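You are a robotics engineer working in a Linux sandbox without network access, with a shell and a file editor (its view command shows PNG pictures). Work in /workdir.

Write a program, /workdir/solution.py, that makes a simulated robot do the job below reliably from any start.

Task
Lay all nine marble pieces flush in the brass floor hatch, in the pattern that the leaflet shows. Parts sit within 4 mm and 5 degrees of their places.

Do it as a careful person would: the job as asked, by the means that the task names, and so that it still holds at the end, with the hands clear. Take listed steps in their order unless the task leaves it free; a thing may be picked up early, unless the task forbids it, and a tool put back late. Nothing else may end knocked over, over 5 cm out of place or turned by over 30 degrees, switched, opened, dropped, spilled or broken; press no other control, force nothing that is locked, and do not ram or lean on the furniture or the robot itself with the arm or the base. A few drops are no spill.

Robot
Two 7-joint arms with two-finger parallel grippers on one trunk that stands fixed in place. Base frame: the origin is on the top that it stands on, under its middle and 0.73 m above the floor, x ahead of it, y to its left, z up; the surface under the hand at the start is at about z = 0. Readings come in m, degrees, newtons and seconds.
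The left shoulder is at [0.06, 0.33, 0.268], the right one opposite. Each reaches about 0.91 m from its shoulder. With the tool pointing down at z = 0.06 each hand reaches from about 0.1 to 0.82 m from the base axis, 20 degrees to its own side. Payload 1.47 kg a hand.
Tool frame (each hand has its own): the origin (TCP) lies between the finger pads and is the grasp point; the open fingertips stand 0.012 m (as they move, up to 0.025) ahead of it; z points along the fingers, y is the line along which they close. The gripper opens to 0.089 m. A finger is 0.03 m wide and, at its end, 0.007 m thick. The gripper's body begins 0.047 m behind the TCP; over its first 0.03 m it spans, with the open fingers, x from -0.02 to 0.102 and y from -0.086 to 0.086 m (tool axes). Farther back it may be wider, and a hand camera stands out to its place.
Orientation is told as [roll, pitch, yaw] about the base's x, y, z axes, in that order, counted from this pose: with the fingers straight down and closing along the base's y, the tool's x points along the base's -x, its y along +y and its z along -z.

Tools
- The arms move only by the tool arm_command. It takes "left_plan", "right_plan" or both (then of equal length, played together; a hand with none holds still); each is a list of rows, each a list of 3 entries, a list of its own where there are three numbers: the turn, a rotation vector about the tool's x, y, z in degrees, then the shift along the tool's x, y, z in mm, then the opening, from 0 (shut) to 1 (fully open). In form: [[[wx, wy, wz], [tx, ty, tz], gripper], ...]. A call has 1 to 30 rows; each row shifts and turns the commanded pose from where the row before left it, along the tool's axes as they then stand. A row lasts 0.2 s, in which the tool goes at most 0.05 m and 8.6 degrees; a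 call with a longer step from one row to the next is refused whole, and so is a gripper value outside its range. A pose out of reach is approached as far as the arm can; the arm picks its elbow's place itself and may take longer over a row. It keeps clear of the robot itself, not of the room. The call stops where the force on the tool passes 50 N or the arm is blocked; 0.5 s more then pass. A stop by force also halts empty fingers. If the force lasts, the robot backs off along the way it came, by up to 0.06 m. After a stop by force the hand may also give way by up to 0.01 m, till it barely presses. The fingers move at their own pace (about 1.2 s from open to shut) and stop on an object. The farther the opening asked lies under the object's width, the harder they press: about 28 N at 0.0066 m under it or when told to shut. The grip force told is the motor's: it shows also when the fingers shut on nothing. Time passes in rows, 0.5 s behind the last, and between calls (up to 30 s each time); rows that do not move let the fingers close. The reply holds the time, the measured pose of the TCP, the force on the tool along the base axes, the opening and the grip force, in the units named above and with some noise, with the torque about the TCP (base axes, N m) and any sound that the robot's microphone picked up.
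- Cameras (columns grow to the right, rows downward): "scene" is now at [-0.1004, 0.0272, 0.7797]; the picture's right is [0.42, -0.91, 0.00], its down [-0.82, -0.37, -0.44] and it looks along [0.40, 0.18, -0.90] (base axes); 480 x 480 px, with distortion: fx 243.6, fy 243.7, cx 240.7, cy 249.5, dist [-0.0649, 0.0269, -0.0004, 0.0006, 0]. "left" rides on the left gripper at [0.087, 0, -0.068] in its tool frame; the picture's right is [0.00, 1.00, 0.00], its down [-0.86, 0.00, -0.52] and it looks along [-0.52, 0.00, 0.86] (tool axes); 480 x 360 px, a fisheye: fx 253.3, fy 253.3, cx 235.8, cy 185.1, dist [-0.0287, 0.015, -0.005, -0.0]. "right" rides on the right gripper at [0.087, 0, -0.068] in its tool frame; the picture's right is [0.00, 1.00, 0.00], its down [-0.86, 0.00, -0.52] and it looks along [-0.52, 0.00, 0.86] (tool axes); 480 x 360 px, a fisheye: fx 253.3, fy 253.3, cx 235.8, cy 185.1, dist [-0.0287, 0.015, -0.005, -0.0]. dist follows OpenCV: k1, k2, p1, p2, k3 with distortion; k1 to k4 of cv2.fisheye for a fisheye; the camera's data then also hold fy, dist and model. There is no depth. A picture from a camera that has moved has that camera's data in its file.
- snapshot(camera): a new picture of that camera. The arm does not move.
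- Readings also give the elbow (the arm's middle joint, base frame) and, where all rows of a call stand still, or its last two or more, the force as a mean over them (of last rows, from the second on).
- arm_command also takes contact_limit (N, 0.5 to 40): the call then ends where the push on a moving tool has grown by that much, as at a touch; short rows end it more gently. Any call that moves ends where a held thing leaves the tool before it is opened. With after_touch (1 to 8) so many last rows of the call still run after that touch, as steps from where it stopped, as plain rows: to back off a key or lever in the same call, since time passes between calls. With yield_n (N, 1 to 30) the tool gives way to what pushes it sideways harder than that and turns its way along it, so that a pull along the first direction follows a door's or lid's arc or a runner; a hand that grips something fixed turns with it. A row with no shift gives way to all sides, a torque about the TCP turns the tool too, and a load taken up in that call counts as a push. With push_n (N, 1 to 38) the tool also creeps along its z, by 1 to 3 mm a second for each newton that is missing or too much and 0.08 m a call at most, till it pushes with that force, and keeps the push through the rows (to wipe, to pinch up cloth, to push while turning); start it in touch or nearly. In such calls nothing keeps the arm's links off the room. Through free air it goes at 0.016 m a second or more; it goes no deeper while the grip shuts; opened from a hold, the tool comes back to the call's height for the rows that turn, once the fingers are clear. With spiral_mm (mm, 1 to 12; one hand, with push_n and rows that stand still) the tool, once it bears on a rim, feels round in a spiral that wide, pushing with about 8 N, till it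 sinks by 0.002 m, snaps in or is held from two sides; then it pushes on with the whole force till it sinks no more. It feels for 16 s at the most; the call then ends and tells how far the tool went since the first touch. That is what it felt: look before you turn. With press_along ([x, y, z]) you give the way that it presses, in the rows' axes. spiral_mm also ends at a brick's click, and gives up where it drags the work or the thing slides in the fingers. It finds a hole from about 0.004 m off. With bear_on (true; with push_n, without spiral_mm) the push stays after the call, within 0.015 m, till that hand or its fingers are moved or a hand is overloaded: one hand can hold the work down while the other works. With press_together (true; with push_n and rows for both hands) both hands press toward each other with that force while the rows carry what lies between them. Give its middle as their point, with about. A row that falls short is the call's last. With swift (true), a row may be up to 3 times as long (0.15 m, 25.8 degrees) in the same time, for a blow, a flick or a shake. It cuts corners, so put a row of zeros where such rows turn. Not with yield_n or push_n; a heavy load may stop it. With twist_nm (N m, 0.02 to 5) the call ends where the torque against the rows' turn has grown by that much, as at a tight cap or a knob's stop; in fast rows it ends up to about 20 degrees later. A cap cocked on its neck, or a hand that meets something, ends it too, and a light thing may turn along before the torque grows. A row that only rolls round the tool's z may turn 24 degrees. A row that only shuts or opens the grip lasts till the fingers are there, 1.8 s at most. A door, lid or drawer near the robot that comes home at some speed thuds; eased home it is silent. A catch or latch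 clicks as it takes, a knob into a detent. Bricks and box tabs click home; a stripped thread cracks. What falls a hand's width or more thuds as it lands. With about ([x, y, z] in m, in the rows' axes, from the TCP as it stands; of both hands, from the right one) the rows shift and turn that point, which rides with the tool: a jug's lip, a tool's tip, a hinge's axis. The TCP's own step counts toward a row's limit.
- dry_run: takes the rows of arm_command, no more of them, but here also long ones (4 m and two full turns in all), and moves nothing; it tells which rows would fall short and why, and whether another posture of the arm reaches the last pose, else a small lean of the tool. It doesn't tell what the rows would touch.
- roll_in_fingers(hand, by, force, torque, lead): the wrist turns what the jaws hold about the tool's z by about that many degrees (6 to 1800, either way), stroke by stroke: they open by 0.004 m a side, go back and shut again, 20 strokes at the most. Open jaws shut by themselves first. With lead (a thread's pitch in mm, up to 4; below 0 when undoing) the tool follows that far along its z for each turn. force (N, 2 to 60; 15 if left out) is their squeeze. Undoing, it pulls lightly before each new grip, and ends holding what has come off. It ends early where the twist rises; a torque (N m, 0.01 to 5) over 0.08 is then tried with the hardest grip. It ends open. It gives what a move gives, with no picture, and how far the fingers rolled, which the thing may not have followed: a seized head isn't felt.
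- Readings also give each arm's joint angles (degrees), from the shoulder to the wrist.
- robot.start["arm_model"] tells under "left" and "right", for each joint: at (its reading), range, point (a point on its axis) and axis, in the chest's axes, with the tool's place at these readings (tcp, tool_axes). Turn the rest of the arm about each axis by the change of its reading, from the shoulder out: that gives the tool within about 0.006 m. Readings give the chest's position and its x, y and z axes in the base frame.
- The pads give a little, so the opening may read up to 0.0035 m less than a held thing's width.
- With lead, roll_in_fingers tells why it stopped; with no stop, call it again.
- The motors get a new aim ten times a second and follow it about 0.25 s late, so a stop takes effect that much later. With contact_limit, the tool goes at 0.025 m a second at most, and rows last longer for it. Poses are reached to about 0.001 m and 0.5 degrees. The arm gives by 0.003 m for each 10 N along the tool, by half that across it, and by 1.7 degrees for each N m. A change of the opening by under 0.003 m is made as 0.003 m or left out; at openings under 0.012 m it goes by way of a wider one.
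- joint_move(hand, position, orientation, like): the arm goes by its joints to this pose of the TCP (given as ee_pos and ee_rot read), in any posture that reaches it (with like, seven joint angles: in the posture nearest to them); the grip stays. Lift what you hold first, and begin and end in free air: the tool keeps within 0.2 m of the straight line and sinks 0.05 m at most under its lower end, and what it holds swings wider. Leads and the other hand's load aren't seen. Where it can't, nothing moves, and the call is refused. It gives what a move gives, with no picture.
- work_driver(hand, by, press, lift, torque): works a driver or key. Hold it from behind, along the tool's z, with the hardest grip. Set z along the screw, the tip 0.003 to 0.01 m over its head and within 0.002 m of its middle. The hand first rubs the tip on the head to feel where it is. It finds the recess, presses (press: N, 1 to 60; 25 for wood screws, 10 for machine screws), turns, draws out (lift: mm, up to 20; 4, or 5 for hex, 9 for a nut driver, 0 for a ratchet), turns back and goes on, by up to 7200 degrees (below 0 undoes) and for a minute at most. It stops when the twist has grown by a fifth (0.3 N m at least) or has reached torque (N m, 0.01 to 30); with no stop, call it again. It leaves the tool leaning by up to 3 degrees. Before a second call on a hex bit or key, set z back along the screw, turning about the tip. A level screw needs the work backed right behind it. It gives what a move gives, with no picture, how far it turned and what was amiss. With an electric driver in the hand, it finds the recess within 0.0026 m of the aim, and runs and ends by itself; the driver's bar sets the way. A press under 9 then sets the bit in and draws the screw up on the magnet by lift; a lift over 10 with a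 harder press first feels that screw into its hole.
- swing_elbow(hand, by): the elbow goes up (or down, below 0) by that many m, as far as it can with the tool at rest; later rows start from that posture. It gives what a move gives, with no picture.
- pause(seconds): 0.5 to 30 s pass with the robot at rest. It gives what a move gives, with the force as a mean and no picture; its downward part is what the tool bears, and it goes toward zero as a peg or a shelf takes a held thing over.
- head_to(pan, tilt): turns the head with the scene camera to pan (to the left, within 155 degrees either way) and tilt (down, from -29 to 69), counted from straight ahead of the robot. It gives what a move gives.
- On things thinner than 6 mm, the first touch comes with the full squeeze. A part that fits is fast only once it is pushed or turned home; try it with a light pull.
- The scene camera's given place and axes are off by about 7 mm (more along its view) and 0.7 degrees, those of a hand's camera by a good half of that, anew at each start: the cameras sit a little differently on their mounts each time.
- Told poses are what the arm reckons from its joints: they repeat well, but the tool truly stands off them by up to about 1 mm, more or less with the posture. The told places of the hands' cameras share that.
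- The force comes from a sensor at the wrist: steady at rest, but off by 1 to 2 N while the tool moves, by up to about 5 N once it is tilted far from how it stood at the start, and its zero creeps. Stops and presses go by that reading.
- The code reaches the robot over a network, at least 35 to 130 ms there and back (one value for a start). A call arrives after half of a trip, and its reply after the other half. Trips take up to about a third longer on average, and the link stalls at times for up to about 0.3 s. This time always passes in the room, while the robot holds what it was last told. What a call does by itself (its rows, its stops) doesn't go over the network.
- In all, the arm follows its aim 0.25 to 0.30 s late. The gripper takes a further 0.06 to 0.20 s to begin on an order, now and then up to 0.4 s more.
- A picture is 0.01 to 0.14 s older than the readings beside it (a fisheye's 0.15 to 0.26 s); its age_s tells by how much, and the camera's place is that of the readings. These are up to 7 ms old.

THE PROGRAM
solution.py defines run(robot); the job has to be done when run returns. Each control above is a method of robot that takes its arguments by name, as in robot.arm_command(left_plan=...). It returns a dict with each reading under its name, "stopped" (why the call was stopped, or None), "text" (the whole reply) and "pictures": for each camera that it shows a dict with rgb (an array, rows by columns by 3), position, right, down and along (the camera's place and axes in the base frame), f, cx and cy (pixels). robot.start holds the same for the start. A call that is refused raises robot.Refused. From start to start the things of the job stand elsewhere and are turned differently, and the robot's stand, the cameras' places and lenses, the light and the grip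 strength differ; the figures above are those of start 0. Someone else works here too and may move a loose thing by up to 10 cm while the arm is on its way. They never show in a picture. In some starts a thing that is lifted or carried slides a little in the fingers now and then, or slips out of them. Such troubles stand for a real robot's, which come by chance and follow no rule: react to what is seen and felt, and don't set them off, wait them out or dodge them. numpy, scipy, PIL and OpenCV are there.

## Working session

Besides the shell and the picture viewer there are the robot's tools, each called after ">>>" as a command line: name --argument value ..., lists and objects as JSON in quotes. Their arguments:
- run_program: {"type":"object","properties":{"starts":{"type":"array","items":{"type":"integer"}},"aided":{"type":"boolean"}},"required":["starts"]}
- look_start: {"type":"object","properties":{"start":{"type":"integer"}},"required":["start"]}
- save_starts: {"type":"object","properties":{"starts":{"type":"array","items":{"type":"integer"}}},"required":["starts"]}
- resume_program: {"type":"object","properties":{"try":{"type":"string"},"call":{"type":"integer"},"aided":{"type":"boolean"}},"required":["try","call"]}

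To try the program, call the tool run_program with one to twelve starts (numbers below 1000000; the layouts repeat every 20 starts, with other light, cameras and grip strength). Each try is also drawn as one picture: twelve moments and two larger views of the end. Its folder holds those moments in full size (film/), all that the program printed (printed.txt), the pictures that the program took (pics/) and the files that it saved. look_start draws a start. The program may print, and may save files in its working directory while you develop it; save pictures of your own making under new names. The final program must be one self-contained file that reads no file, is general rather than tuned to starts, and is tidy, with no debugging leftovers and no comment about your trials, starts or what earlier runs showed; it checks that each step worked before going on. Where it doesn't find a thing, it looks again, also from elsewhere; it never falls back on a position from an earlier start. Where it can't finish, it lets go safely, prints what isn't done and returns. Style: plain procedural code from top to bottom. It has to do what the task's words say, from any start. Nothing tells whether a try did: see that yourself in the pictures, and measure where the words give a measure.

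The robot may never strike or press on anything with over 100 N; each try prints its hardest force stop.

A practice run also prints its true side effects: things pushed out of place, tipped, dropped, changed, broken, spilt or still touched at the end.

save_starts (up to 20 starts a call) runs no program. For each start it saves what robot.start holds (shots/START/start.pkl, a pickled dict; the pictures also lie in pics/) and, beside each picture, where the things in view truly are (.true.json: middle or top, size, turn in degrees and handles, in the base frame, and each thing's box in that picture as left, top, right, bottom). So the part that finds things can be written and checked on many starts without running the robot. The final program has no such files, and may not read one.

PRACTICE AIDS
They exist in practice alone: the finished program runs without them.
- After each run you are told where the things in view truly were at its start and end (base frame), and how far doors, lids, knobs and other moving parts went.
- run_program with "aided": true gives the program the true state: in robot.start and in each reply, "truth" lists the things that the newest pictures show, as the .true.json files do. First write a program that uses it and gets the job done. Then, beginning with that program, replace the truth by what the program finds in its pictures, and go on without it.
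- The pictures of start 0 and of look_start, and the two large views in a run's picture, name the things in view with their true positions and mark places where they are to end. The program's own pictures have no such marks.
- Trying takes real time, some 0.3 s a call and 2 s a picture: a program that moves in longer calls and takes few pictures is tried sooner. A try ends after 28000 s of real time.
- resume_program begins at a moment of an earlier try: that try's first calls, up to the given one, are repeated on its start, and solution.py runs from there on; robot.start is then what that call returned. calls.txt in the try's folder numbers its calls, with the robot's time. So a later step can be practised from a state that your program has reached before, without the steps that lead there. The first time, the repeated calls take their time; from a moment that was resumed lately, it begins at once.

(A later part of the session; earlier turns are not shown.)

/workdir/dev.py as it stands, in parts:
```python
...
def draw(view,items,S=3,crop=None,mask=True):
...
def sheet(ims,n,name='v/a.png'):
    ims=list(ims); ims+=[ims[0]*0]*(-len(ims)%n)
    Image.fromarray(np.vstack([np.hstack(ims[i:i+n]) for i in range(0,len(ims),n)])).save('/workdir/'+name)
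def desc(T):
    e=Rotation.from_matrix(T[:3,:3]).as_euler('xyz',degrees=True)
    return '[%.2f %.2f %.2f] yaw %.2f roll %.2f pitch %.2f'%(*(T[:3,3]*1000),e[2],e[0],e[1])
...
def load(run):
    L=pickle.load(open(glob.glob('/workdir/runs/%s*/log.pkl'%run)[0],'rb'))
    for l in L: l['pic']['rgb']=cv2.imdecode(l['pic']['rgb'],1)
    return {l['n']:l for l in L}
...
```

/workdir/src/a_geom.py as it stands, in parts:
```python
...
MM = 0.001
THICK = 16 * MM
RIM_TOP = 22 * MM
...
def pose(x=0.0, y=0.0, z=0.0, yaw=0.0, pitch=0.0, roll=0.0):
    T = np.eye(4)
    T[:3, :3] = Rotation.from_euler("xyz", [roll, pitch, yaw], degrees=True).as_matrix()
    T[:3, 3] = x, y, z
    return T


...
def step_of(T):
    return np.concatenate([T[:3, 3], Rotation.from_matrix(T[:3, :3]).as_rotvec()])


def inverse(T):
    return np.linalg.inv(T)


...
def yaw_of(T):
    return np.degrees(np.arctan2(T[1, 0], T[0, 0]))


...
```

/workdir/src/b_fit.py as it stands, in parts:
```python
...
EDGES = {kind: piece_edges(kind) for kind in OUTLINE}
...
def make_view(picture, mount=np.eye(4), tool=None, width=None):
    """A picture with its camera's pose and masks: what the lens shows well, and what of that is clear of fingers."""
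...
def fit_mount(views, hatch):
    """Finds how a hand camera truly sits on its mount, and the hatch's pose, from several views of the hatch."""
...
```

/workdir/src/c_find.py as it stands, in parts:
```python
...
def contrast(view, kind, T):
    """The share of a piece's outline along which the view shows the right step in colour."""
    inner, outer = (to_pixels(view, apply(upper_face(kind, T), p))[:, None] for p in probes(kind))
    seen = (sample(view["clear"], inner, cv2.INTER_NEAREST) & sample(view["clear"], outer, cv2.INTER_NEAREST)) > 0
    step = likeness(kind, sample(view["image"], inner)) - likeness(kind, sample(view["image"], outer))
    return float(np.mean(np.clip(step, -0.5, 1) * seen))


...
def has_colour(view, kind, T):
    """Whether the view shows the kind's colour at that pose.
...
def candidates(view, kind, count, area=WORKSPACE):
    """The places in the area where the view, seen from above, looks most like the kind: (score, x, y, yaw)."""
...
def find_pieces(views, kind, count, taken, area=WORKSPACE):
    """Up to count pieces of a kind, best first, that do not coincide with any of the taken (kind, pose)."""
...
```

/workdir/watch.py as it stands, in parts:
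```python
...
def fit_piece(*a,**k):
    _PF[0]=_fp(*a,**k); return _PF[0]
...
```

View /workdir/v/a.png

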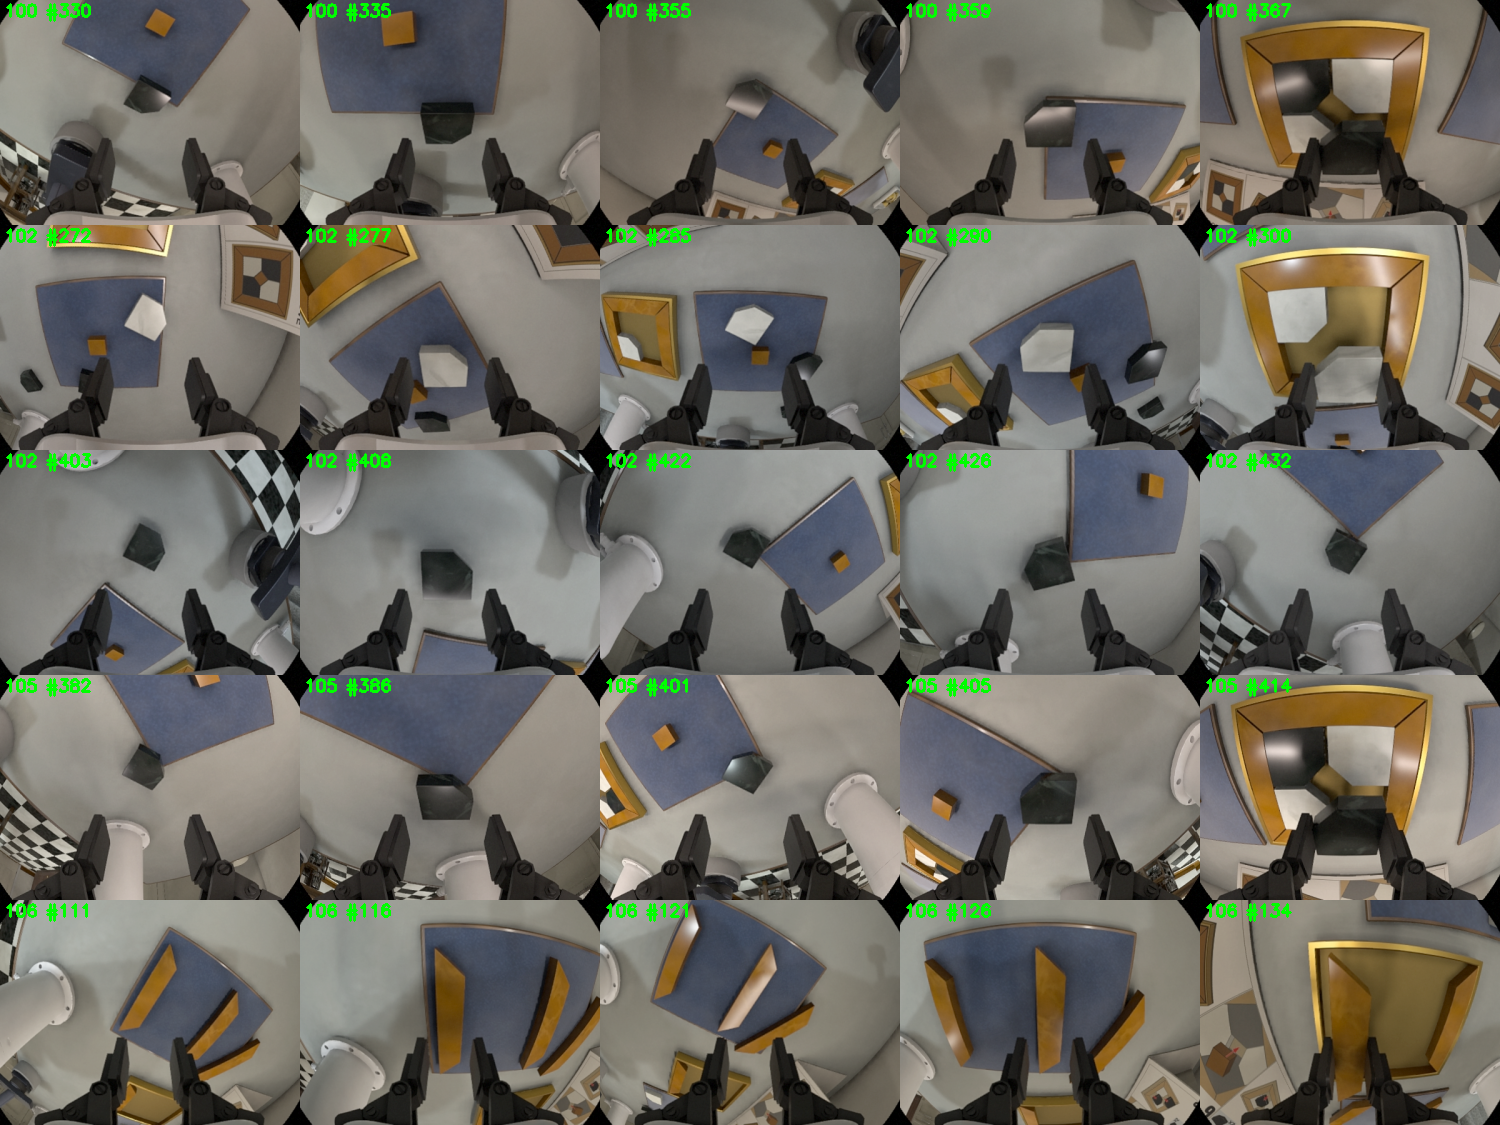

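View /workdir/v/b.png

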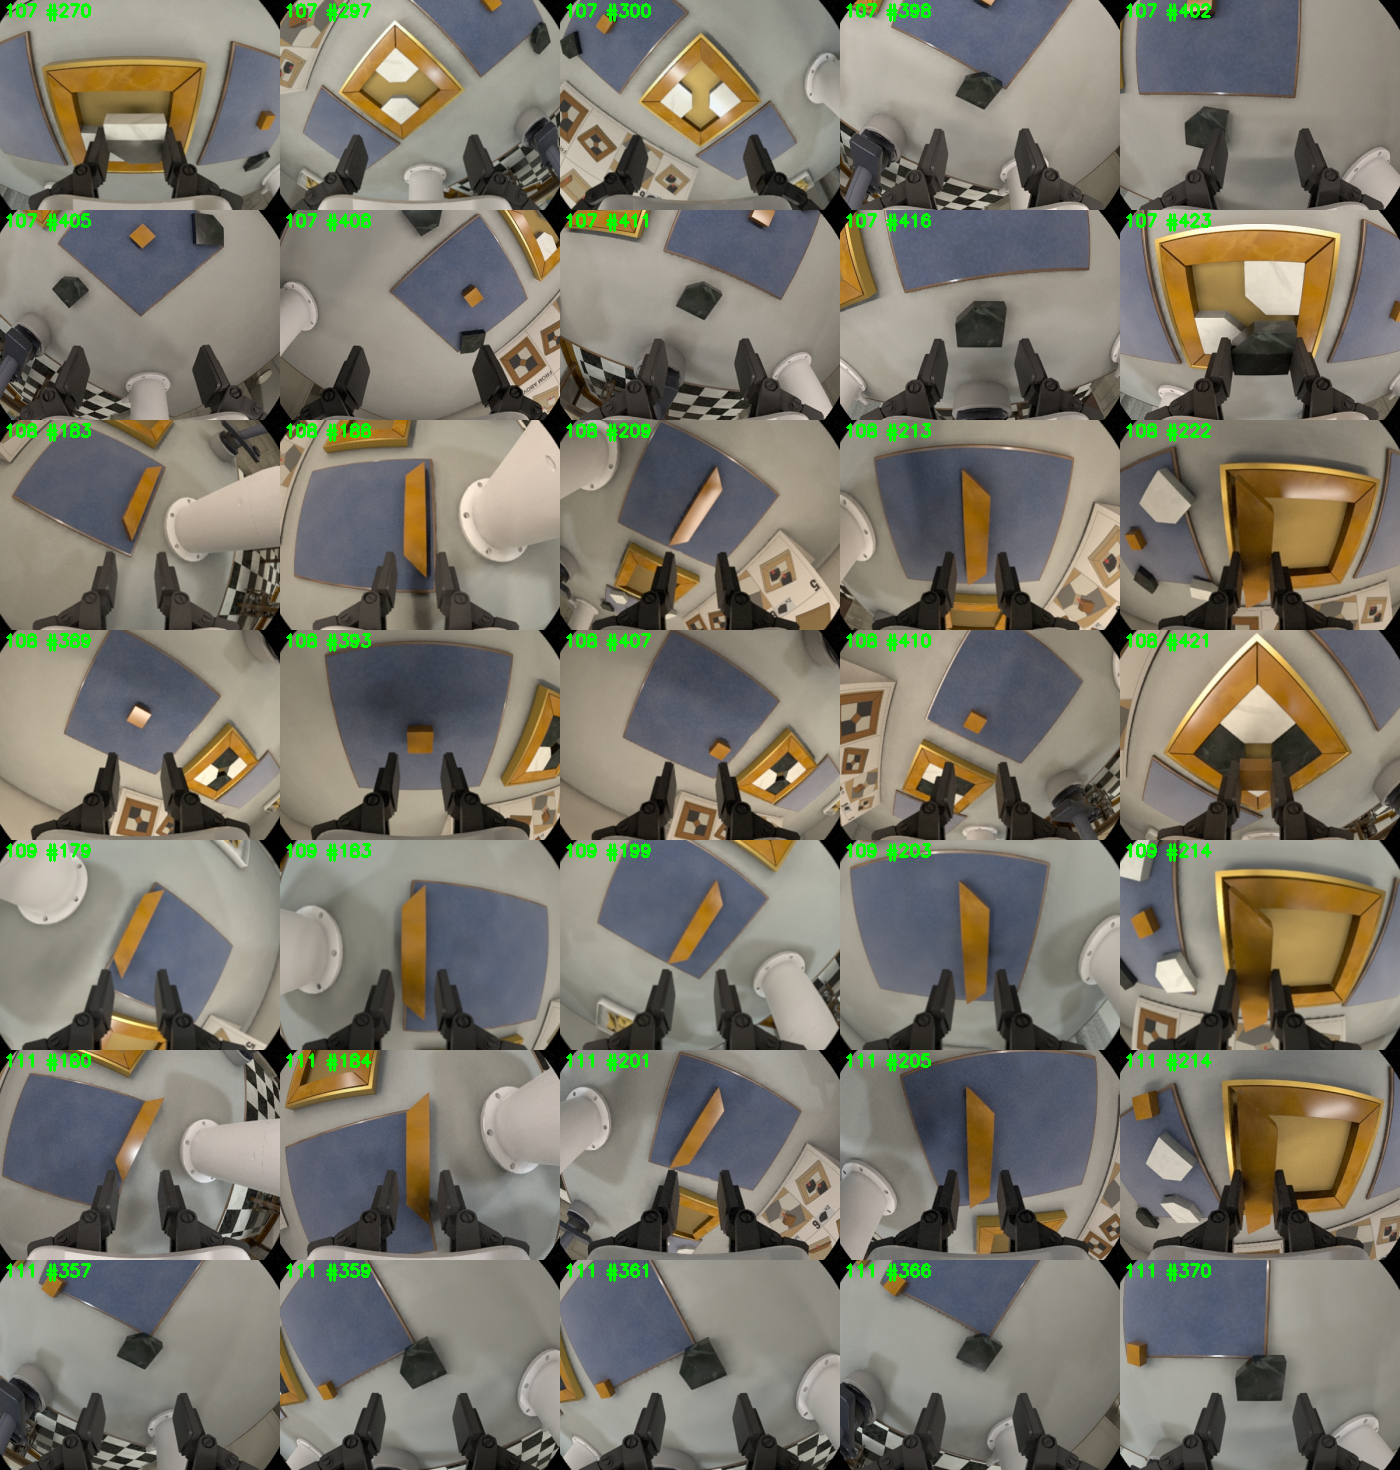

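```bash
cd /workdir && sed -n 385,412p runs/025_start108/calls.txt | tr '\n' ';'; echo; echo; for x in "100 333 356" "102 275 286" "102 406 423" "105 384 402" "106 114 122" "109 181 200" "111 182 202"; do set -- $x; echo "== $x"; cat runs/025_start$1/calls.txt | sed -n "$(( $2-40 )),$(( $3 ))p" | grep -n "" | tail -0; done; grep -c snapshot runs/025_start108/calls.txt; grep snapshot runs/025_start108/calls.txt | tail -22 | tr '\n' ';'; echo; ls runs/025_start108/pics | grep png | tail -22 | tr '\n' ' '; echo; cat dev.py | head -90; cat watch.py; cat hooks.py
```

```text
385 550.2 s arm_command;386 551.2 s arm_command;387 552.6 s arm_command;388 554.1 s arm_command;389 556.3 s arm_command;390 557.1 s arm_command;391 557.2 s dry_run;392 558.6 s arm_command;393 558.7 s snapshot;394 558.8 s dry_run;395 560.8 s arm_command;396 560.8 s snapshot;397 560.9 s dry_run;398 563.2 s arm_command;399 563.2 s snapshot;400 564.9 s arm_command;401 569.4 s arm_command;402 570.9 s swing_elbow;

== 100 333 356
== 102 275 286
== 102 406 423
== 105 384 402
== 106 114 122
== 109 181 200
== 111 182 202
71
285 407.9 s snapshot;287 410.5 s snapshot;289 412.4 s snapshot;296 421.8 s snapshot;298 424.2 s snapshot;321 460.9 s snapshot;323 463.5 s snapshot;325 465.3 s snapshot;332 475.3 s snapshot;334 477.7 s snapshot;347 494.7 s snapshot;349 497.3 s snapshot;351 499.2 s snapshot;364 523.4 s snapshot;367 527.1 s snapshot;369 529.7 s snapshot;371 531.6 s snapshot;378 541.1 s snapshot;380 543.0 s snapshot;393 558.7 s snapshot;396 560.8 s snapshot;399 563.2 s snapshot;
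323_left.png 325_left.png 327_left.png 335_left.png 337_left.png 361_right.png 363_right.png 366_right.png 373_right.png 375_right.png 389_right.png 391_right.png 393_right.png 407_left.png 410_left.png 412_left.png 414_left.png 421_left.png 423_left.png 437_left.png 440_left.png 443_left.png 
import pickle,glob,time,json
from PIL import Image
for f in sorted(glob.glob('/workdir/src/[a-z]_*.py')): exec(compile(open(f).read(),f,'exec'))
DOWN=np.diag([-1.,1,-1,1])
def tool_of(r,h):
    a=r[h+'_ee_rot']; return pose(*r[h+'_ee_pos'],yaw=a[2],pitch=a[1],roll=a[0])@DOWN
def lview(l,mount=np.eye(4)):
    h=l['hand']
    if h=='scene': return make_view(l['pic'])
    return make_view(l['pic'],mount,tool_of(l['r'],h),l['r'][h+'_gripper_width'])
def draw(view,items,S=3,crop=None,mask=True):
    im=cv2.resize(view['image'],None,fx=S,fy=S,interpolation=cv2.INTER_CUBIC).clip(0,255).astype(np.uint8)
    if mask:
        c,_=cv2.findContours(cv2.resize(view['clear'],None,fx=S,fy=S,interpolation=cv2.INTER_NEAREST),cv2.RETR_LIST,cv2.CHAIN_APPROX_NONE); cv2.drawContours(im,c,-1,(0,160,255),1)
    for edges,T in items:
        e=trace(view,edges,T,3)[3]
        for u in to_pixels(view,apply(T,e[:,0])): cv2.circle(im,tuple(np.round(((u+0.5)*S-0.5)*8).astype(int)),8,(0,255,0),-1,cv2.LINE_AA,3)
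    if crop:
        u=(to_pixels(view,items[0][1][:3,3])*S).astype(int); im=np.pad(im,((crop,crop),(crop,crop),(0,0))); u=np.clip(u,0,[im.shape[1]-2*crop,im.shape[0]-2*crop]); im=im[u[1]:u[1]+2*crop,u[0]:u[0]+2*crop]
    return im
def sheet(ims,n,name='v/a.png'):
    ims=list(ims); ims+=[ims[0]*0]*(-len(ims)%n)
    Image.fromarray(np.vstack([np.hstack(ims[i:i+n]) for i in range(0,len(ims),n)])).save('/workdir/'+name)
def desc(T):
    e=Rotation.from_matrix(T[:3,:3]).as_euler('xyz',degrees=True)
    return '[%.2f %.2f %.2f] yaw %.2f roll %.2f pitch %.2f'%(*(T[:3,3]*1000),e[2],e[0],e[1])
KIND={'amber border strip':'strip','white marble tile':'white','black marble tile':'black','amber diamond':'diamond'}
def load(run):
    L=pickle.load(open(glob.glob('/workdir/runs/%s*/log.pkl'%run)[0],'rb'))
    for l in L: l['pic']['rgb']=cv2.imdecode(l['pic']['rgb'],1)
    return {l['n']:l for l in L}
def kview(l): return dict(lview(l,l['known']['mount'].get(l['hand'],np.eye(4))),brass=l['known'].get('brass',{}).get(l['hand'],1.13))
def zoom(l,u,v,r=50,S=8,g=0.6):
    im=np.pad(l['pic']['rgb'],((r,r),(r,r),(0,0)))[v:v+2*r,u:u+2*r].astype(np.float32)
    return (255*(cv2.resize(im,None,fx=S,fy=S,interpolation=cv2.INTER_CUBIC).clip(0,255)/255)**g).astype(np.uint8)

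_H=lambda:_d(inverse(in_hatch(np.eye(4)))@tool_pose(known['busy']))
_WATCH=[('spot_hatch',lambda:_d([known['hatch'],known['leaflet']])),('calibrate',lambda:_d([known['mount'],known['hatch'],known['leaflet']])),('note_pieces',lambda:_d(known['loose'])),
 ('sight_piece',lambda:_d(_PF[0])),('pick',None),('sight_held',None),('follow_hatch',lambda:_d(known['hatch'])),('best_plan',None),('lay',lambda:_d(known['laid'])),('set_aside',lambda:_d(known['loose'][-1:])),
 ('seat',None),('press_home',None),('snug',None),('search',None),('inspect',lambda:_d(known['laid'])),
 ('creep',lambda:_H()+' w%.4f'%reading(known['busy'],'gripper_width')+str(reading(known['busy'],'wrist_force'))),('drag_clear',None),('topple',None),('touch',None),('best_drag',None),('raise_elbow',lambda:str(reading(known['busy'],'joint angles'))),('advance',lambda:'='*20)]
_PF=[None]; _fp=fit_piece
def fit_piece(*a,**k):
    _PF[0]=_fp(*a,**k); return _PF[0]
_wr=wrench
def wrench(h):
    w=_wr(h); print('      w',_H(),np.round(w,2).tolist()); return w


# ---- development recorder
import pickle as _pk, time as _tm, traceback as _tb, sys as _sys
_LOG=[]; _N=[0]; _TRUTH=[None]
_KIND={'amber border strip':'strip','white marble tile':'white','black marble tile':'black','amber diamond':'diamond','floor hatch':'hatch','leaflet':'leaflet'}
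def _d(T):
    if isinstance(T,np.ndarray) and T.shape==(4,4):
        if T[2,2]<0: T=T@DOWN
        e=Rotation.from_matrix(T[:3,:3]).as_euler('xyz',degrees=True)
        return '[%.1f %.1f %.1f|y%.1f r%.1f p%.1f]'%(*(T[:3,3]*1000),e[2],e[0],e[1])
    if isinstance(T,dict): return 'view%s'%T.get('n','') if 'image' in T else '{'+', '.join('%s:%s'%(k,_d(v)) for k,v in T.items())+'}'
    if isinstance(T,(list,tuple)): return '('+', '.join(_d(x) for x in T)+')'
    if isinstance(T,(float,np.floating)): return '%.4g'%T
    if isinstance(T,np.ndarray): return str(np.round(T,4).tolist()) if T.size<4 else 'arr'
    if hasattr(T,'Refused'): return ''
    return str(T)
class _Rob:
    def __init__(s,r): s.r=r; s.start=r.start; s.Refused=r.Refused
    def __getattr__(s,name):
        def f(**kw):
            out=getattr(s.r,name)(**kw); _N[0]+=1
            if name=='snapshot':
                h=kw['camera']
                _LOG.append(dict(n=_N[0],hand=h,tag=_sys._getframe(2).f_code.co_name,pic=out['pictures'][h],truth=out.get('truth'),r={k:v for k,v in known['reading'].items() if k not in('pictures','text','truth')},
                    known=_pk.loads(_pk.dumps({k:v for k,v in known.items() if k!='reading'}))))
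                if out.get('truth'):
                    now={}
                    for t in out['truth']:
                        if t['name'] in _KIND: now[(_KIND[t['name']],tuple(t['centre']),t['yaw'],t['tilt'])]=1
                    if _TRUTH[0] is None: _TRUTH[0]={}
                    new=[k for k in now if k not in _TRUTH[0]]; _TRUTH[0].update(now)
                    if new: print('   #%d TRUTH'%_N[0],new)
            elif name=='dry_run':
                if 'fall short' in out['text']: print('   #%d dry'%_N[0],out['text'][:200])
            elif name in('arm_command','joint_move'):
                h=kw.get('hand') or ('left' if 'left_plan' in kw else 'right')
                if out['stopped'] or 'sound' in out['text'] or 'heard' in out['text'] or 'fall short' in out['text'] or 'fell short' in out['text']:
                    print('   #%d'%_N[0],name,h,out[h+'_ee_pos'],'w',out[h+'_gripper_width'],'F',out[h+'_wrist_force'],(out['stopped'] or '')[:110],[l for l in out['text'].split('\n') if 'sound' in l or 'heard' in l or 'short' in l])
            return out
        return f
def _watch(name,after=None):
    g=globals()[name]
    def f(*a,**k):
        r=g(*a,**k)
        print('#%d'%_N[0],name,_d([x for x in a if not isinstance(x,_Rob)]),'->',_d(r),after() if after else '')
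        return r
    globals()[name]=f
_make=make_view
def make_view(*a,**k):
    return dict(_make(*a,**k),n=_N[0])
for _n,_a in _WATCH: 
    if _n in globals(): _watch(_n,_a)
_run=run
def run(robot):
    t=_tm.time()
    try: _run(_Rob(robot))
    except Exception: print(_tb.format_exc())
    print('END calls',_N[0],'real',round(_tm.time()-t),'laid',known['laid'])
    for l in _LOG: l['pic']=dict(l['pic'],rgb=cv2.imencode('.png',l['pic']['rgb'])[1])
    _pk.dump(_LOG,open('log.pkl','wb'))
    print(' '*3000)
```

```bash
cd /workdir && cat > gaps.py <<'E'
import glob,os,sys
def show(run,s,a,b):
    d='runs/%s_start%d'%(run,s)
    calls=[l.split() for l in open(d+'/calls.txt')]
    snaps=[i for i,c in enumerate(calls) if c[-1]=='snapshot']
    pics=sorted(int(os.path.basename(f)[:3]) for f in glob.glob(d+'/pics/*.png') if int(os.path.basename(f)[:3])>0)
    assert len(pics)==len(snaps),(len(pics),len(snaps))
    i,j=snaps[pics.index(a)],snaps[pics.index(b)]
    print(s,a,b,'calls',calls[i][0],'-',calls[j][0],':',' '.join('%s%.1f'%({'arm_command':'A','dry_run':'d','snapshot':'S','swing_elbow':'E'}.get(c[-1],c[-1]),float(c[1])-float(p[1])) for p,c in zip(calls[i:j],calls[i+1:j+1])))
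if __name__=='__main__':
    for x in [(100,335,355),(102,277,285),(102,408,422),(102,426,432),(105,386,401),(106,116,121),(108,188,209),(108,393,407),(108,414,421),(109,183,199),(111,184,201),(111,361,366)]: show('025',*x)
E
python3 gaps.py; ls runs/025_start108/film
```

```text
100 335 355 calls 296 - 315 : A1.9 A2.7 A1.5 A1.1 d1.3 A1.7 A2.0 A2.0 A1.4 A1.1 A1.1 A2.1 A6.1 E2.0 A3.1 E1.3 d0.1 A4.1 S0.1
102 277 285 calls 240 - 248 : A2.6 A6.3 E2.1 A2.5 E1.3 d0.2 A3.2 S0.2
102 408 422 calls 364 - 378 : A1.9 A2.6 A1.3 A1.1 d1.1 A1.8 A1.9 A1.9 A1.4 A1.1 A1.1 d0.2 A3.3 S0.1
102 426 432 calls 382 - 387 : A1.1 A1.2 d0.2 A2.1 S0.1
105 386 401 calls 346 - 360 : A2.2 A2.5 A1.2 A1.2 d1.0 A1.6 A1.8 A1.8 A1.3 A1.0 A1.0 d0.1 A3.2 S0.1
106 116 121 calls 97 - 102 : A1.2 A1.1 d0.3 A1.8 S0.1
108 188 209 calls 160 - 179 : A2.0 A2.5 A1.2 A1.0 d1.2 A2.0 E1.9 d0.1 A1.8 A2.1 A1.8 A1.4 A1.0 A1.1 d0.2 d0.0 A6.7 A2.2 S0.1
108 393 407 calls 351 - 364 : A2.0 A2.6 A1.3 A1.4 A1.2 A2.6 A5.0 E1.2 A2.5 E1.2 d0.1 A3.0 S0.1
108 414 421 calls 371 - 378 : A2.0 A2.6 A1.3 A1.0 d0.1 A2.4 S0.1
109 183 199 calls 156 - 170 : A2.0 A2.6 A1.2 A1.2 d1.2 A1.6 A2.0 A1.9 A1.3 A1.0 A1.0 d0.2 A5.8 S0.0
111 184 201 calls 157 - 172 : A1.9 A2.6 A1.4 A1.2 d1.1 A1.6 A1.7 A1.9 A1.3 A0.9 A1.0 d0.2 A6.6 A1.2 S0.0
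111 361 366 calls 321 - 326 : A1.0 A0.9 d0.2 A2.5 S0.1
00_0s.png
01_24s.png
02_54s.png
03_90s.png
04_115s.png
05_142s.png
06_179s.png
07_225s.png
08_286s.png
09_375s.png
10_465s.png
11_571s.png
```

```bash
cd /workdir && cat > off.py <<'E'
from dev import *
import os
NOM=np.eye(4); NOM[:3,:3]=Rotation.from_matrix(np.column_stack([[0,1,0],[-.857,0,-.515],[-.515,0,.857]])).as_matrix(); NOM[:3,3]=.087,0,-.068
def pic(d,n):
    f=glob.glob('/workdir/runs/%s/pics/%03d_*.png'%(d,n))[0]
    j=json.load(open(f[:-4]+'.json')); j['rgb']=np.array(Image.open(f).convert('RGB')); j['hand']=f[:-4].split('_')[-1]; return j
def hview(d,n,mount=np.eye(4),width=0.089,brass=1.13):
    j=pic(d,n); cam=make_view(j)['pose']
    return dict(make_view(j,mount,cam@inverse(NOM),width),brass=brass,n=n)
E
cat > t107.py <<'E'
from off import *
d='025_start107'
hatch=pose(.3,.165,RIM_TOP,0)
M={}
for h,ns in (('right',[15,18,22,25]),('left',[45,49,52,56])):
    M[h],H=fit_mount([hview(d,n) for n in ns],hatch); print(h,desc(H),np.round(step_of(M[h]),4))
truth=[pose(.393,-.11,.016,141),pose(.189,-.114,.013,-178)]
ims=[]
for ns in ([29,32,35],[331,334,340],[343,346,349],[382,385,388]):
    vs=[hview(d,n,M['right']) for n in ns]
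    print(ns,'cands',[[(round(s,2),round(x*1e3),round(y*1e3),a) for s,x,y,a in candidates(v,'black',7)] for v in vs])
    print('  found',[desc(T) for T in find_pieces(vs,'black',2,[])])
    for T0 in truth:
        T,s=fit_piece(vs,'black',pose(T0[0,3],T0[1,3],RIM_TOP-THICK/2,yaw_of(T0)),4*MM,True)
        print('  ',desc(T),'sup %.2f'%s,[(round(contrast(v,'black',T),2),bool(has_colour(v,'black',T))) for v in vs])
        ims+=[draw(v,[(EDGES['black'],T)],4,110) for v in vs]
sheet(ims,6)
E
python3 t107.py
```

```text
right [300.72 164.19 22.00] yaw -0.19 roll 0.00 pitch 0.00 [-0.0039  0.0003  0.0008 -0.0019  0.0064  0.0053]
left [300.19 166.26 22.00] yaw 0.22 roll 0.00 pitch 0.00 [ 0.0012 -0.0015 -0.0098 -0.0047  0.0075  0.0042]
[29, 32, 35] cands [[(0.81, 390, -110, np.float64(150.0)), (0.75, 620, 164, np.float64(100.0)), (0.75, 542, 200, np.float64(90.0)), (0.71, 486, 142, np.float64(150.0)), (0.67, 560, -34, np.float64(350.0)), (0.61, 320, 20, np.float64(80.0)), (0.6, 534, 78, np.float64(80.0))], [(0.97, 190, -114, np.float64(180.0)), (0.72, 568, -10, np.float64(10.0)), (0.71, 522, -64, np.float64(260.0)), (0.7, 532, 60, np.float64(170.0)), (0.67, 580, 102, np.float64(90.0)), (0.62, 390, -110, np.float64(320.0)), (0.62, 600, -64, np.float64(270.0))], [(0.97, 192, -118, np.float64(180.0)), (0.73, 520, -56, np.float64(100.0)), (0.57, 358, -134, np.float64(300.0)), (0.53, 236, -132, np.float64(180.0)), (0.51, 584, -32, np.float64(280.0)), (0.47, 388, -122, np.float64(240.0)), (0.45, 518, -28, np.float64(180.0))]]
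  found ['[187.88 -114.89 9.75] yaw -178.02 roll 0.00 pitch -0.00', '[617.79 164.67 16.27] yaw 107.89 roll 5.40 pitch -14.75']
   [392.44 -112.03 17.10] yaw 140.07 roll 0.00 pitch 0.00 sup 0.86 [(0.51, True), (0.29, True), (-0.07, True)]
   [187.62 -114.94 10.72] yaw -177.62 roll 1.24 pitch 12.00 sup 0.81 [(-0.02, False), (0.81, True), (0.79, True)]
[331, 334, 340] cands [[(0.8, 390, -108, np.float64(150.0)), (0.73, 620, 164, np.float64(100.0)), (0.73, 542, 202, np.float64(90.0)), (0.71, 328, 190, np.float64(0.0)), (0.69, 486, 144, np.float64(150.0)), (0.66, 560, -32, np.float64(340.0)), (0.6, 534, 80, np.float64(80.0))], [(0.99, 190, -114, np.float64(180.0)), (0.73, 570, -10, np.float64(180.0)), (0.72, 522, -66, np.float64(260.0)), (0.7, 532, 60, np.float64(170.0)), (0.68, 582, 100, np.float64(90.0)), (0.63, 388, -112, np.float64(140.0)), (0.6, 602, -66, np.float64(270.0))], [(0.97, 192, -118, np.float64(180.0)), (0.73, 520, -56, np.float64(100.0)), (0.55, 358, -134, np.float64(300.0)), (0.54, 236, -134, np.float64(180.0)), (0.53, 584, -34, np.float64(280.0)), (0.49, 558, -6, np.float64(20.0)), (0.48, 500, -90, np.float64(190.0))]]
  found ['[188.79 -115.12 11.42] yaw -177.67 roll 1.13 pitch 11.27']
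   [393.25 -111.77 14.62] yaw 140.48 roll 0.00 pitch 0.00 sup 0.93 [(0.51, True), (0.26, True), (-0.06, True)]
   [188.78 -115.12 11.41] yaw -177.62 roll 1.15 pitch 11.26 sup 0.89 [(0.0, False), (0.8, True), (0.82, True)]
[343, 346, 349] cands [[(0.79, 390, -110, np.float64(140.0)), (0.76, 276, 138, np.float64(180.0)), (0.72, 508, 288, np.float64(80.0)), (0.7, 498, 144, np.float64(100.0)), (0.69, 504, 252, np.float64(170.0)), (0.68, 532, 182, np.float64(160.0)), (0.66, 588, 238, np.float64(300.0))], [(0.76, 482, 144, np.float64(180.0)), (0.73, 544, 208, np.float64(90.0)), (0.72, 520, -70, np.float64(170.0)), (0.71, 390, -118, np.float64(10.0)), (0.71, 328, 188, np.float64(0.0)), (0.67, 622, 176, np.float64(110.0)), (0.65, 558, -26, np.float64(350.0))], [(0.96, 194, -116, np.float64(180.0)), (0.73, 520, -64, np.float64(180.0)), (0.7, 388, -118, np.float64(150.0)), (0.64, 560, -2, np.float64(190.0)), (0.64, 528, 62, np.float64(170.0)), (0.61, 0, -2, np.float64(120.0)), (0.58, 568, -58, np.float64(270.0))]]
  found ['[188.87 -115.44 11.31] yaw -177.04 roll 1.27 pitch 13.78']
   [392.64 -112.40 15.08] yaw 140.54 roll 0.00 pitch 0.00 sup 0.87 [(0.54, True), (0.5, True), (0.4, True)]
   [188.83 -115.45 11.26] yaw -177.04 roll 1.26 pitch 13.77 sup 0.89 [(0.0, False), (-0.1, True), (0.68, True)]
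[382, 385, 388] cands [[(0.98, 192, -114, np.float64(180.0)), (0.73, 482, 144, np.float64(270.0)), (0.73, 524, -66, np.float64(180.0)), (0.71, 568, -14, np.float64(0.0)), (0.7, 532, 56, np.float64(170.0)), (0.68, 576, 96, np.float64(350.0)), (0.65, 394, -118, np.float64(300.0))], [(0.96, 190, -118, np.float64(180.0)), (0.74, 390, -114, np.float64(140.0)), (0.73, 540, -56, np.float64(190.0)), (0.65, 4, -2, np.float64(90.0)), (0.54, 488, -20, np.float64(90.0)), (0.53, 374, -138, np.float64(70.0)), (0.5, 376, 6, np.float64(0.0))], [(0.73, 192, -124, np.float64(180.0)), (0.66, 386, -122, np.float64(240.0)), (0.62, 364, -150, np.float64(50.0))]]
  found ['[189.13 -115.16 11.00] yaw -177.94 roll -0.43 pitch 10.71', '[486.82 148.15 14.74] yaw -1.10 roll 22.43 pitch 1.30']
   [393.21 -111.83 14.86] yaw 140.44 roll -0.00 pitch 0.00 sup 0.94 [(0.29, True), (0.55, True), (0.12, True)]
   [189.08 -115.15 10.81] yaw -177.84 roll -0.25 pitch 10.97 sup 0.83 [(0.65, True), (0.98, True), (0.23, True)]
```

View /workdir/v/a.png

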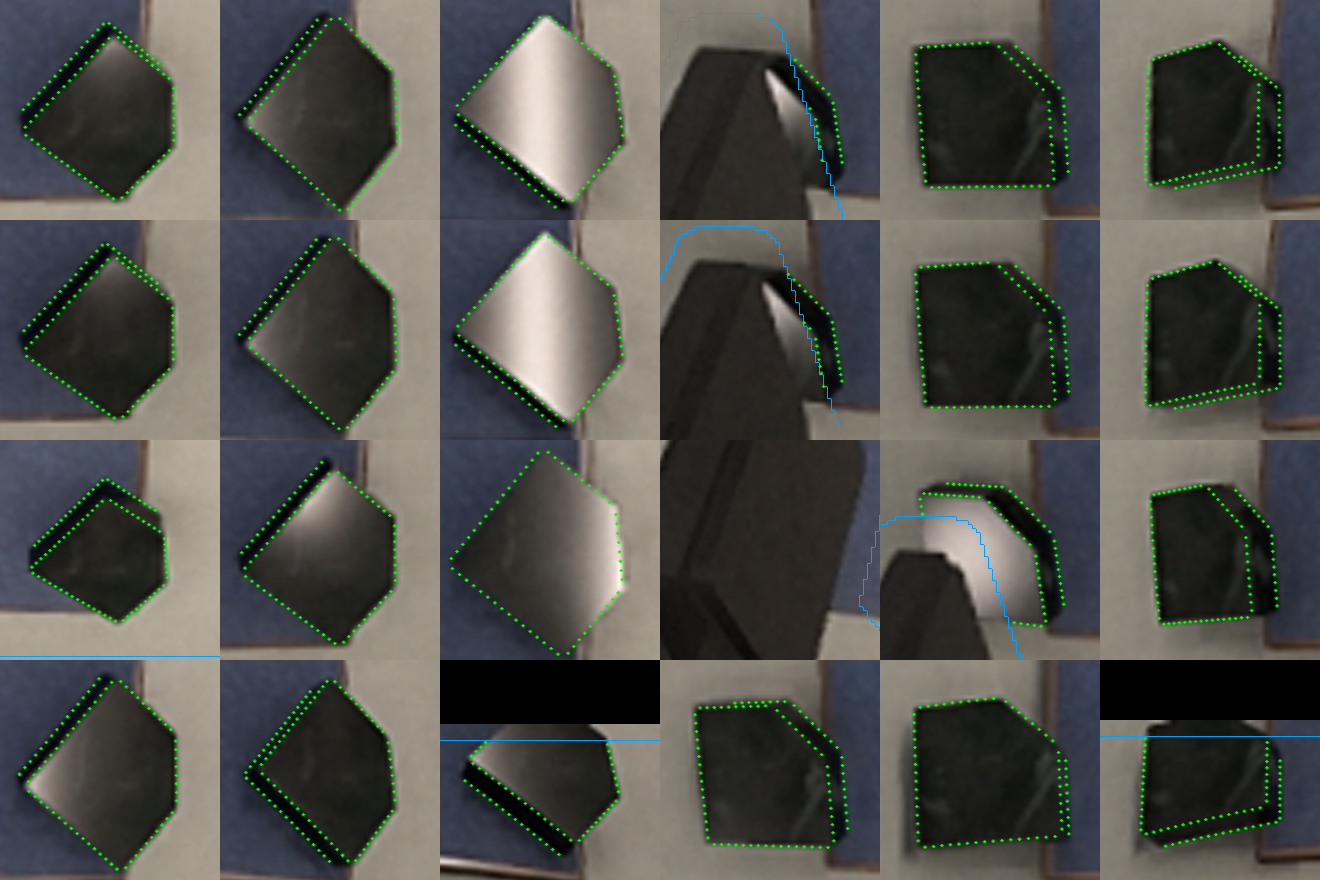

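```bash
cd /workdir && cat t35.py; ls runs/*/log.pkl | wc -l; ls runs/*/log.pkl | cut -d/ -f2 | cut -c1-3 | uniq -c; cat ev q p sub.py build.sh; python3 - <<'E'
from dev import *
L=load('022_start'+sorted(glob.glob('runs/022*'))[0].split('start')[1])
print([(n,l['tag']) for n,l in L.items()][:30]); l=list(L.values())[6]; print(l['truth'][:2]); print(l['known'].keys())
E
```

```text
# the finder on logged look_from groups; looks for ALL kinds as if one were missing
from dev import *
from multiprocessing import Pool
import sys
def job(d):
    run=d.split('/')[-1]; L=load(run); out=[]; groups=[]; last=None
    for n,l in L.items():
        if l['tag'] in('look_from','<listcomp>'):
            if last is not None and last['hand']==l['hand'] and n-last['n']<8 and len(groups[-1])<3 and len(l['known']['loose'])==len(last['known']['loose']): groups[-1].append(l)
            else: groups.append([l])
            last=l
        else: last=None
    for g in groups:
        known.clear(); known.update(pickle.loads(pickle.dumps(g[-1]['known']))); known['doubted']=[]
        n0=len(known['loose']); miss={k:missing(k) for k in OUTLINE}
        if not any(miss.values()): continue
        note_pieces([kview(l) for l in g])
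        tr=[t for l in g for t in l['truth'] if t['name'] in KIND]
        for k,T in known['loose'][n0:]:
            e=min([(np.hypot(*(np.array(t['centre'][:2])-T[:2,3])),t['tilt']) for t in tr if KIND[t['name']]==k],default=(9,0))
            out.append((run,g[0]['n'],k,round(e[0]*1000,1),e[1],round(tilt_of(T)),desc(T)))
    return out
ds=sorted(sum((glob.glob('runs/%s*'%a) for a in sys.argv[1:]),[]))
with Pool(2) as p: A=sum(p.map(job,ds),[])
print(len(A))
for r in A:
    if r[3]>8 or r[4]>60 or r[5]>60: print(r)
76
      1 003
      1 004
      1 005
      1 006
      1 007
      1 008
      1 009
      1 010
      3 011
      1 012
      2 013
      1 014
      4 015
      4 017
     10 018
     12 019
     12 020
     12 022
      1 023
      6 024
#!/bin/bash
# ev RUN : notable events of each try
for d in /workdir/runs/$1_start*; do s=${d##*start}; echo "== $s"; /workdir/p $1 $s | grep -E "left the tool|dry |set_aside|drag|END|search|Traceback|Error|seat.*False|press_home.*False|snug.*False|pick.*None|best_plan.*None|sight_held.*None|follow_hatch.*False|calibrate.*False|Not done|refused|arm_command" | grep -v "TOUCH" | cut -c1-${W:-150} | awk '/ dry /{n++; if(n%6!=1) next} {print}'; done
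#!/bin/bash
# q RUN START fromcall tocall
W=${W:-230} /workdir/p $1 $2 | awk -v a=$3 -v b=$4 '{ if (match($0,/#[0-9]+/)) { n=substr($0,RSTART+1,RLENGTH-1)+0 } if (n>=a && n<=b) print }'
#!/bin/bash
# p RUN START [from] [to]
grep -v '^ *$' /workdir/runs/$1_start$2/printed.txt | sed -e 's/stopped in row [0-9]* (\(left\|right\) hand): //' -e 's/the force on the tool changed by as much as was asked.*/TOUCH/' -e 's/ r-\?0.0 p-\?0.0//g' | cut -c1-${W:-190} | sed -n "${3:-1},${4:-\$}p"
def sub(f,a,b):
    f='/workdir/src/'+f; s=open(f).read(); assert s.count(a)==1,(f,a[:60],s.count(a)); open(f,'w').write(s.replace(a,b))
def between(f,a,z,b):
    f='/workdir/src/'+f; s=open(f).read(); i=s.index(a); j=s.index(z,i) if z else len(s); open(f,'w').write(s[:i]+b+s[j:])
#!/bin/bash
cd /workdir; cat src/[a-z]_*.py > solution.py
if [ "$1" = dev ]; then cat watch.py hooks.py >> solution.py; fi
python3 -m py_compile solution.py && wc -l solution.py
[(8, 'spot_hatch'), (13, 'calibrate'), (16, 'calibrate'), (19, 'calibrate'), (22, 'calibrate'), (25, 'look_from'), (28, 'look_from'), (31, 'look_from'), (39, 'calibrate'), (42, 'calibrate'), (45, 'calibrate'), (48, 'calibrate'), (51, 'look_from'), (54, 'look_from'), (57, 'look_from'), (60, 'pick'), (62, 'pick'), (64, 'pick'), (71, 'align'), (73, 'align'), (91, 'pick'), (93, 'pick'), (95, 'pick'), (102, 'align'), (104, 'align'), (122, 'pick'), (124, 'pick'), (126, 'pick'), (133, 'align'), (135, 'align')]
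[{'name': 'floor hatch', 'centre': [0.324, 0.23, 0.011], 'size': [0.162, 0.162, 0.022], 'yaw': -178.0, 'tilt': 0, 'foot_top_z': [0.0, 0.022]}, {'name': 'amber border strip', 'centre': [0.185, 0.489, 0.016], 'size': [0.149, 0.024, 0.016], 'yaw': -101.0, 'tilt': 0, 'foot_top_z': [0.008, 0.024]}]
dict_keys(['busy', 'hatch', 'leaflet', 'loose', 'laid', 'doubted', 'failed', 'pressed', 'dragged', 'opening', 'mount', 'brass'])
```

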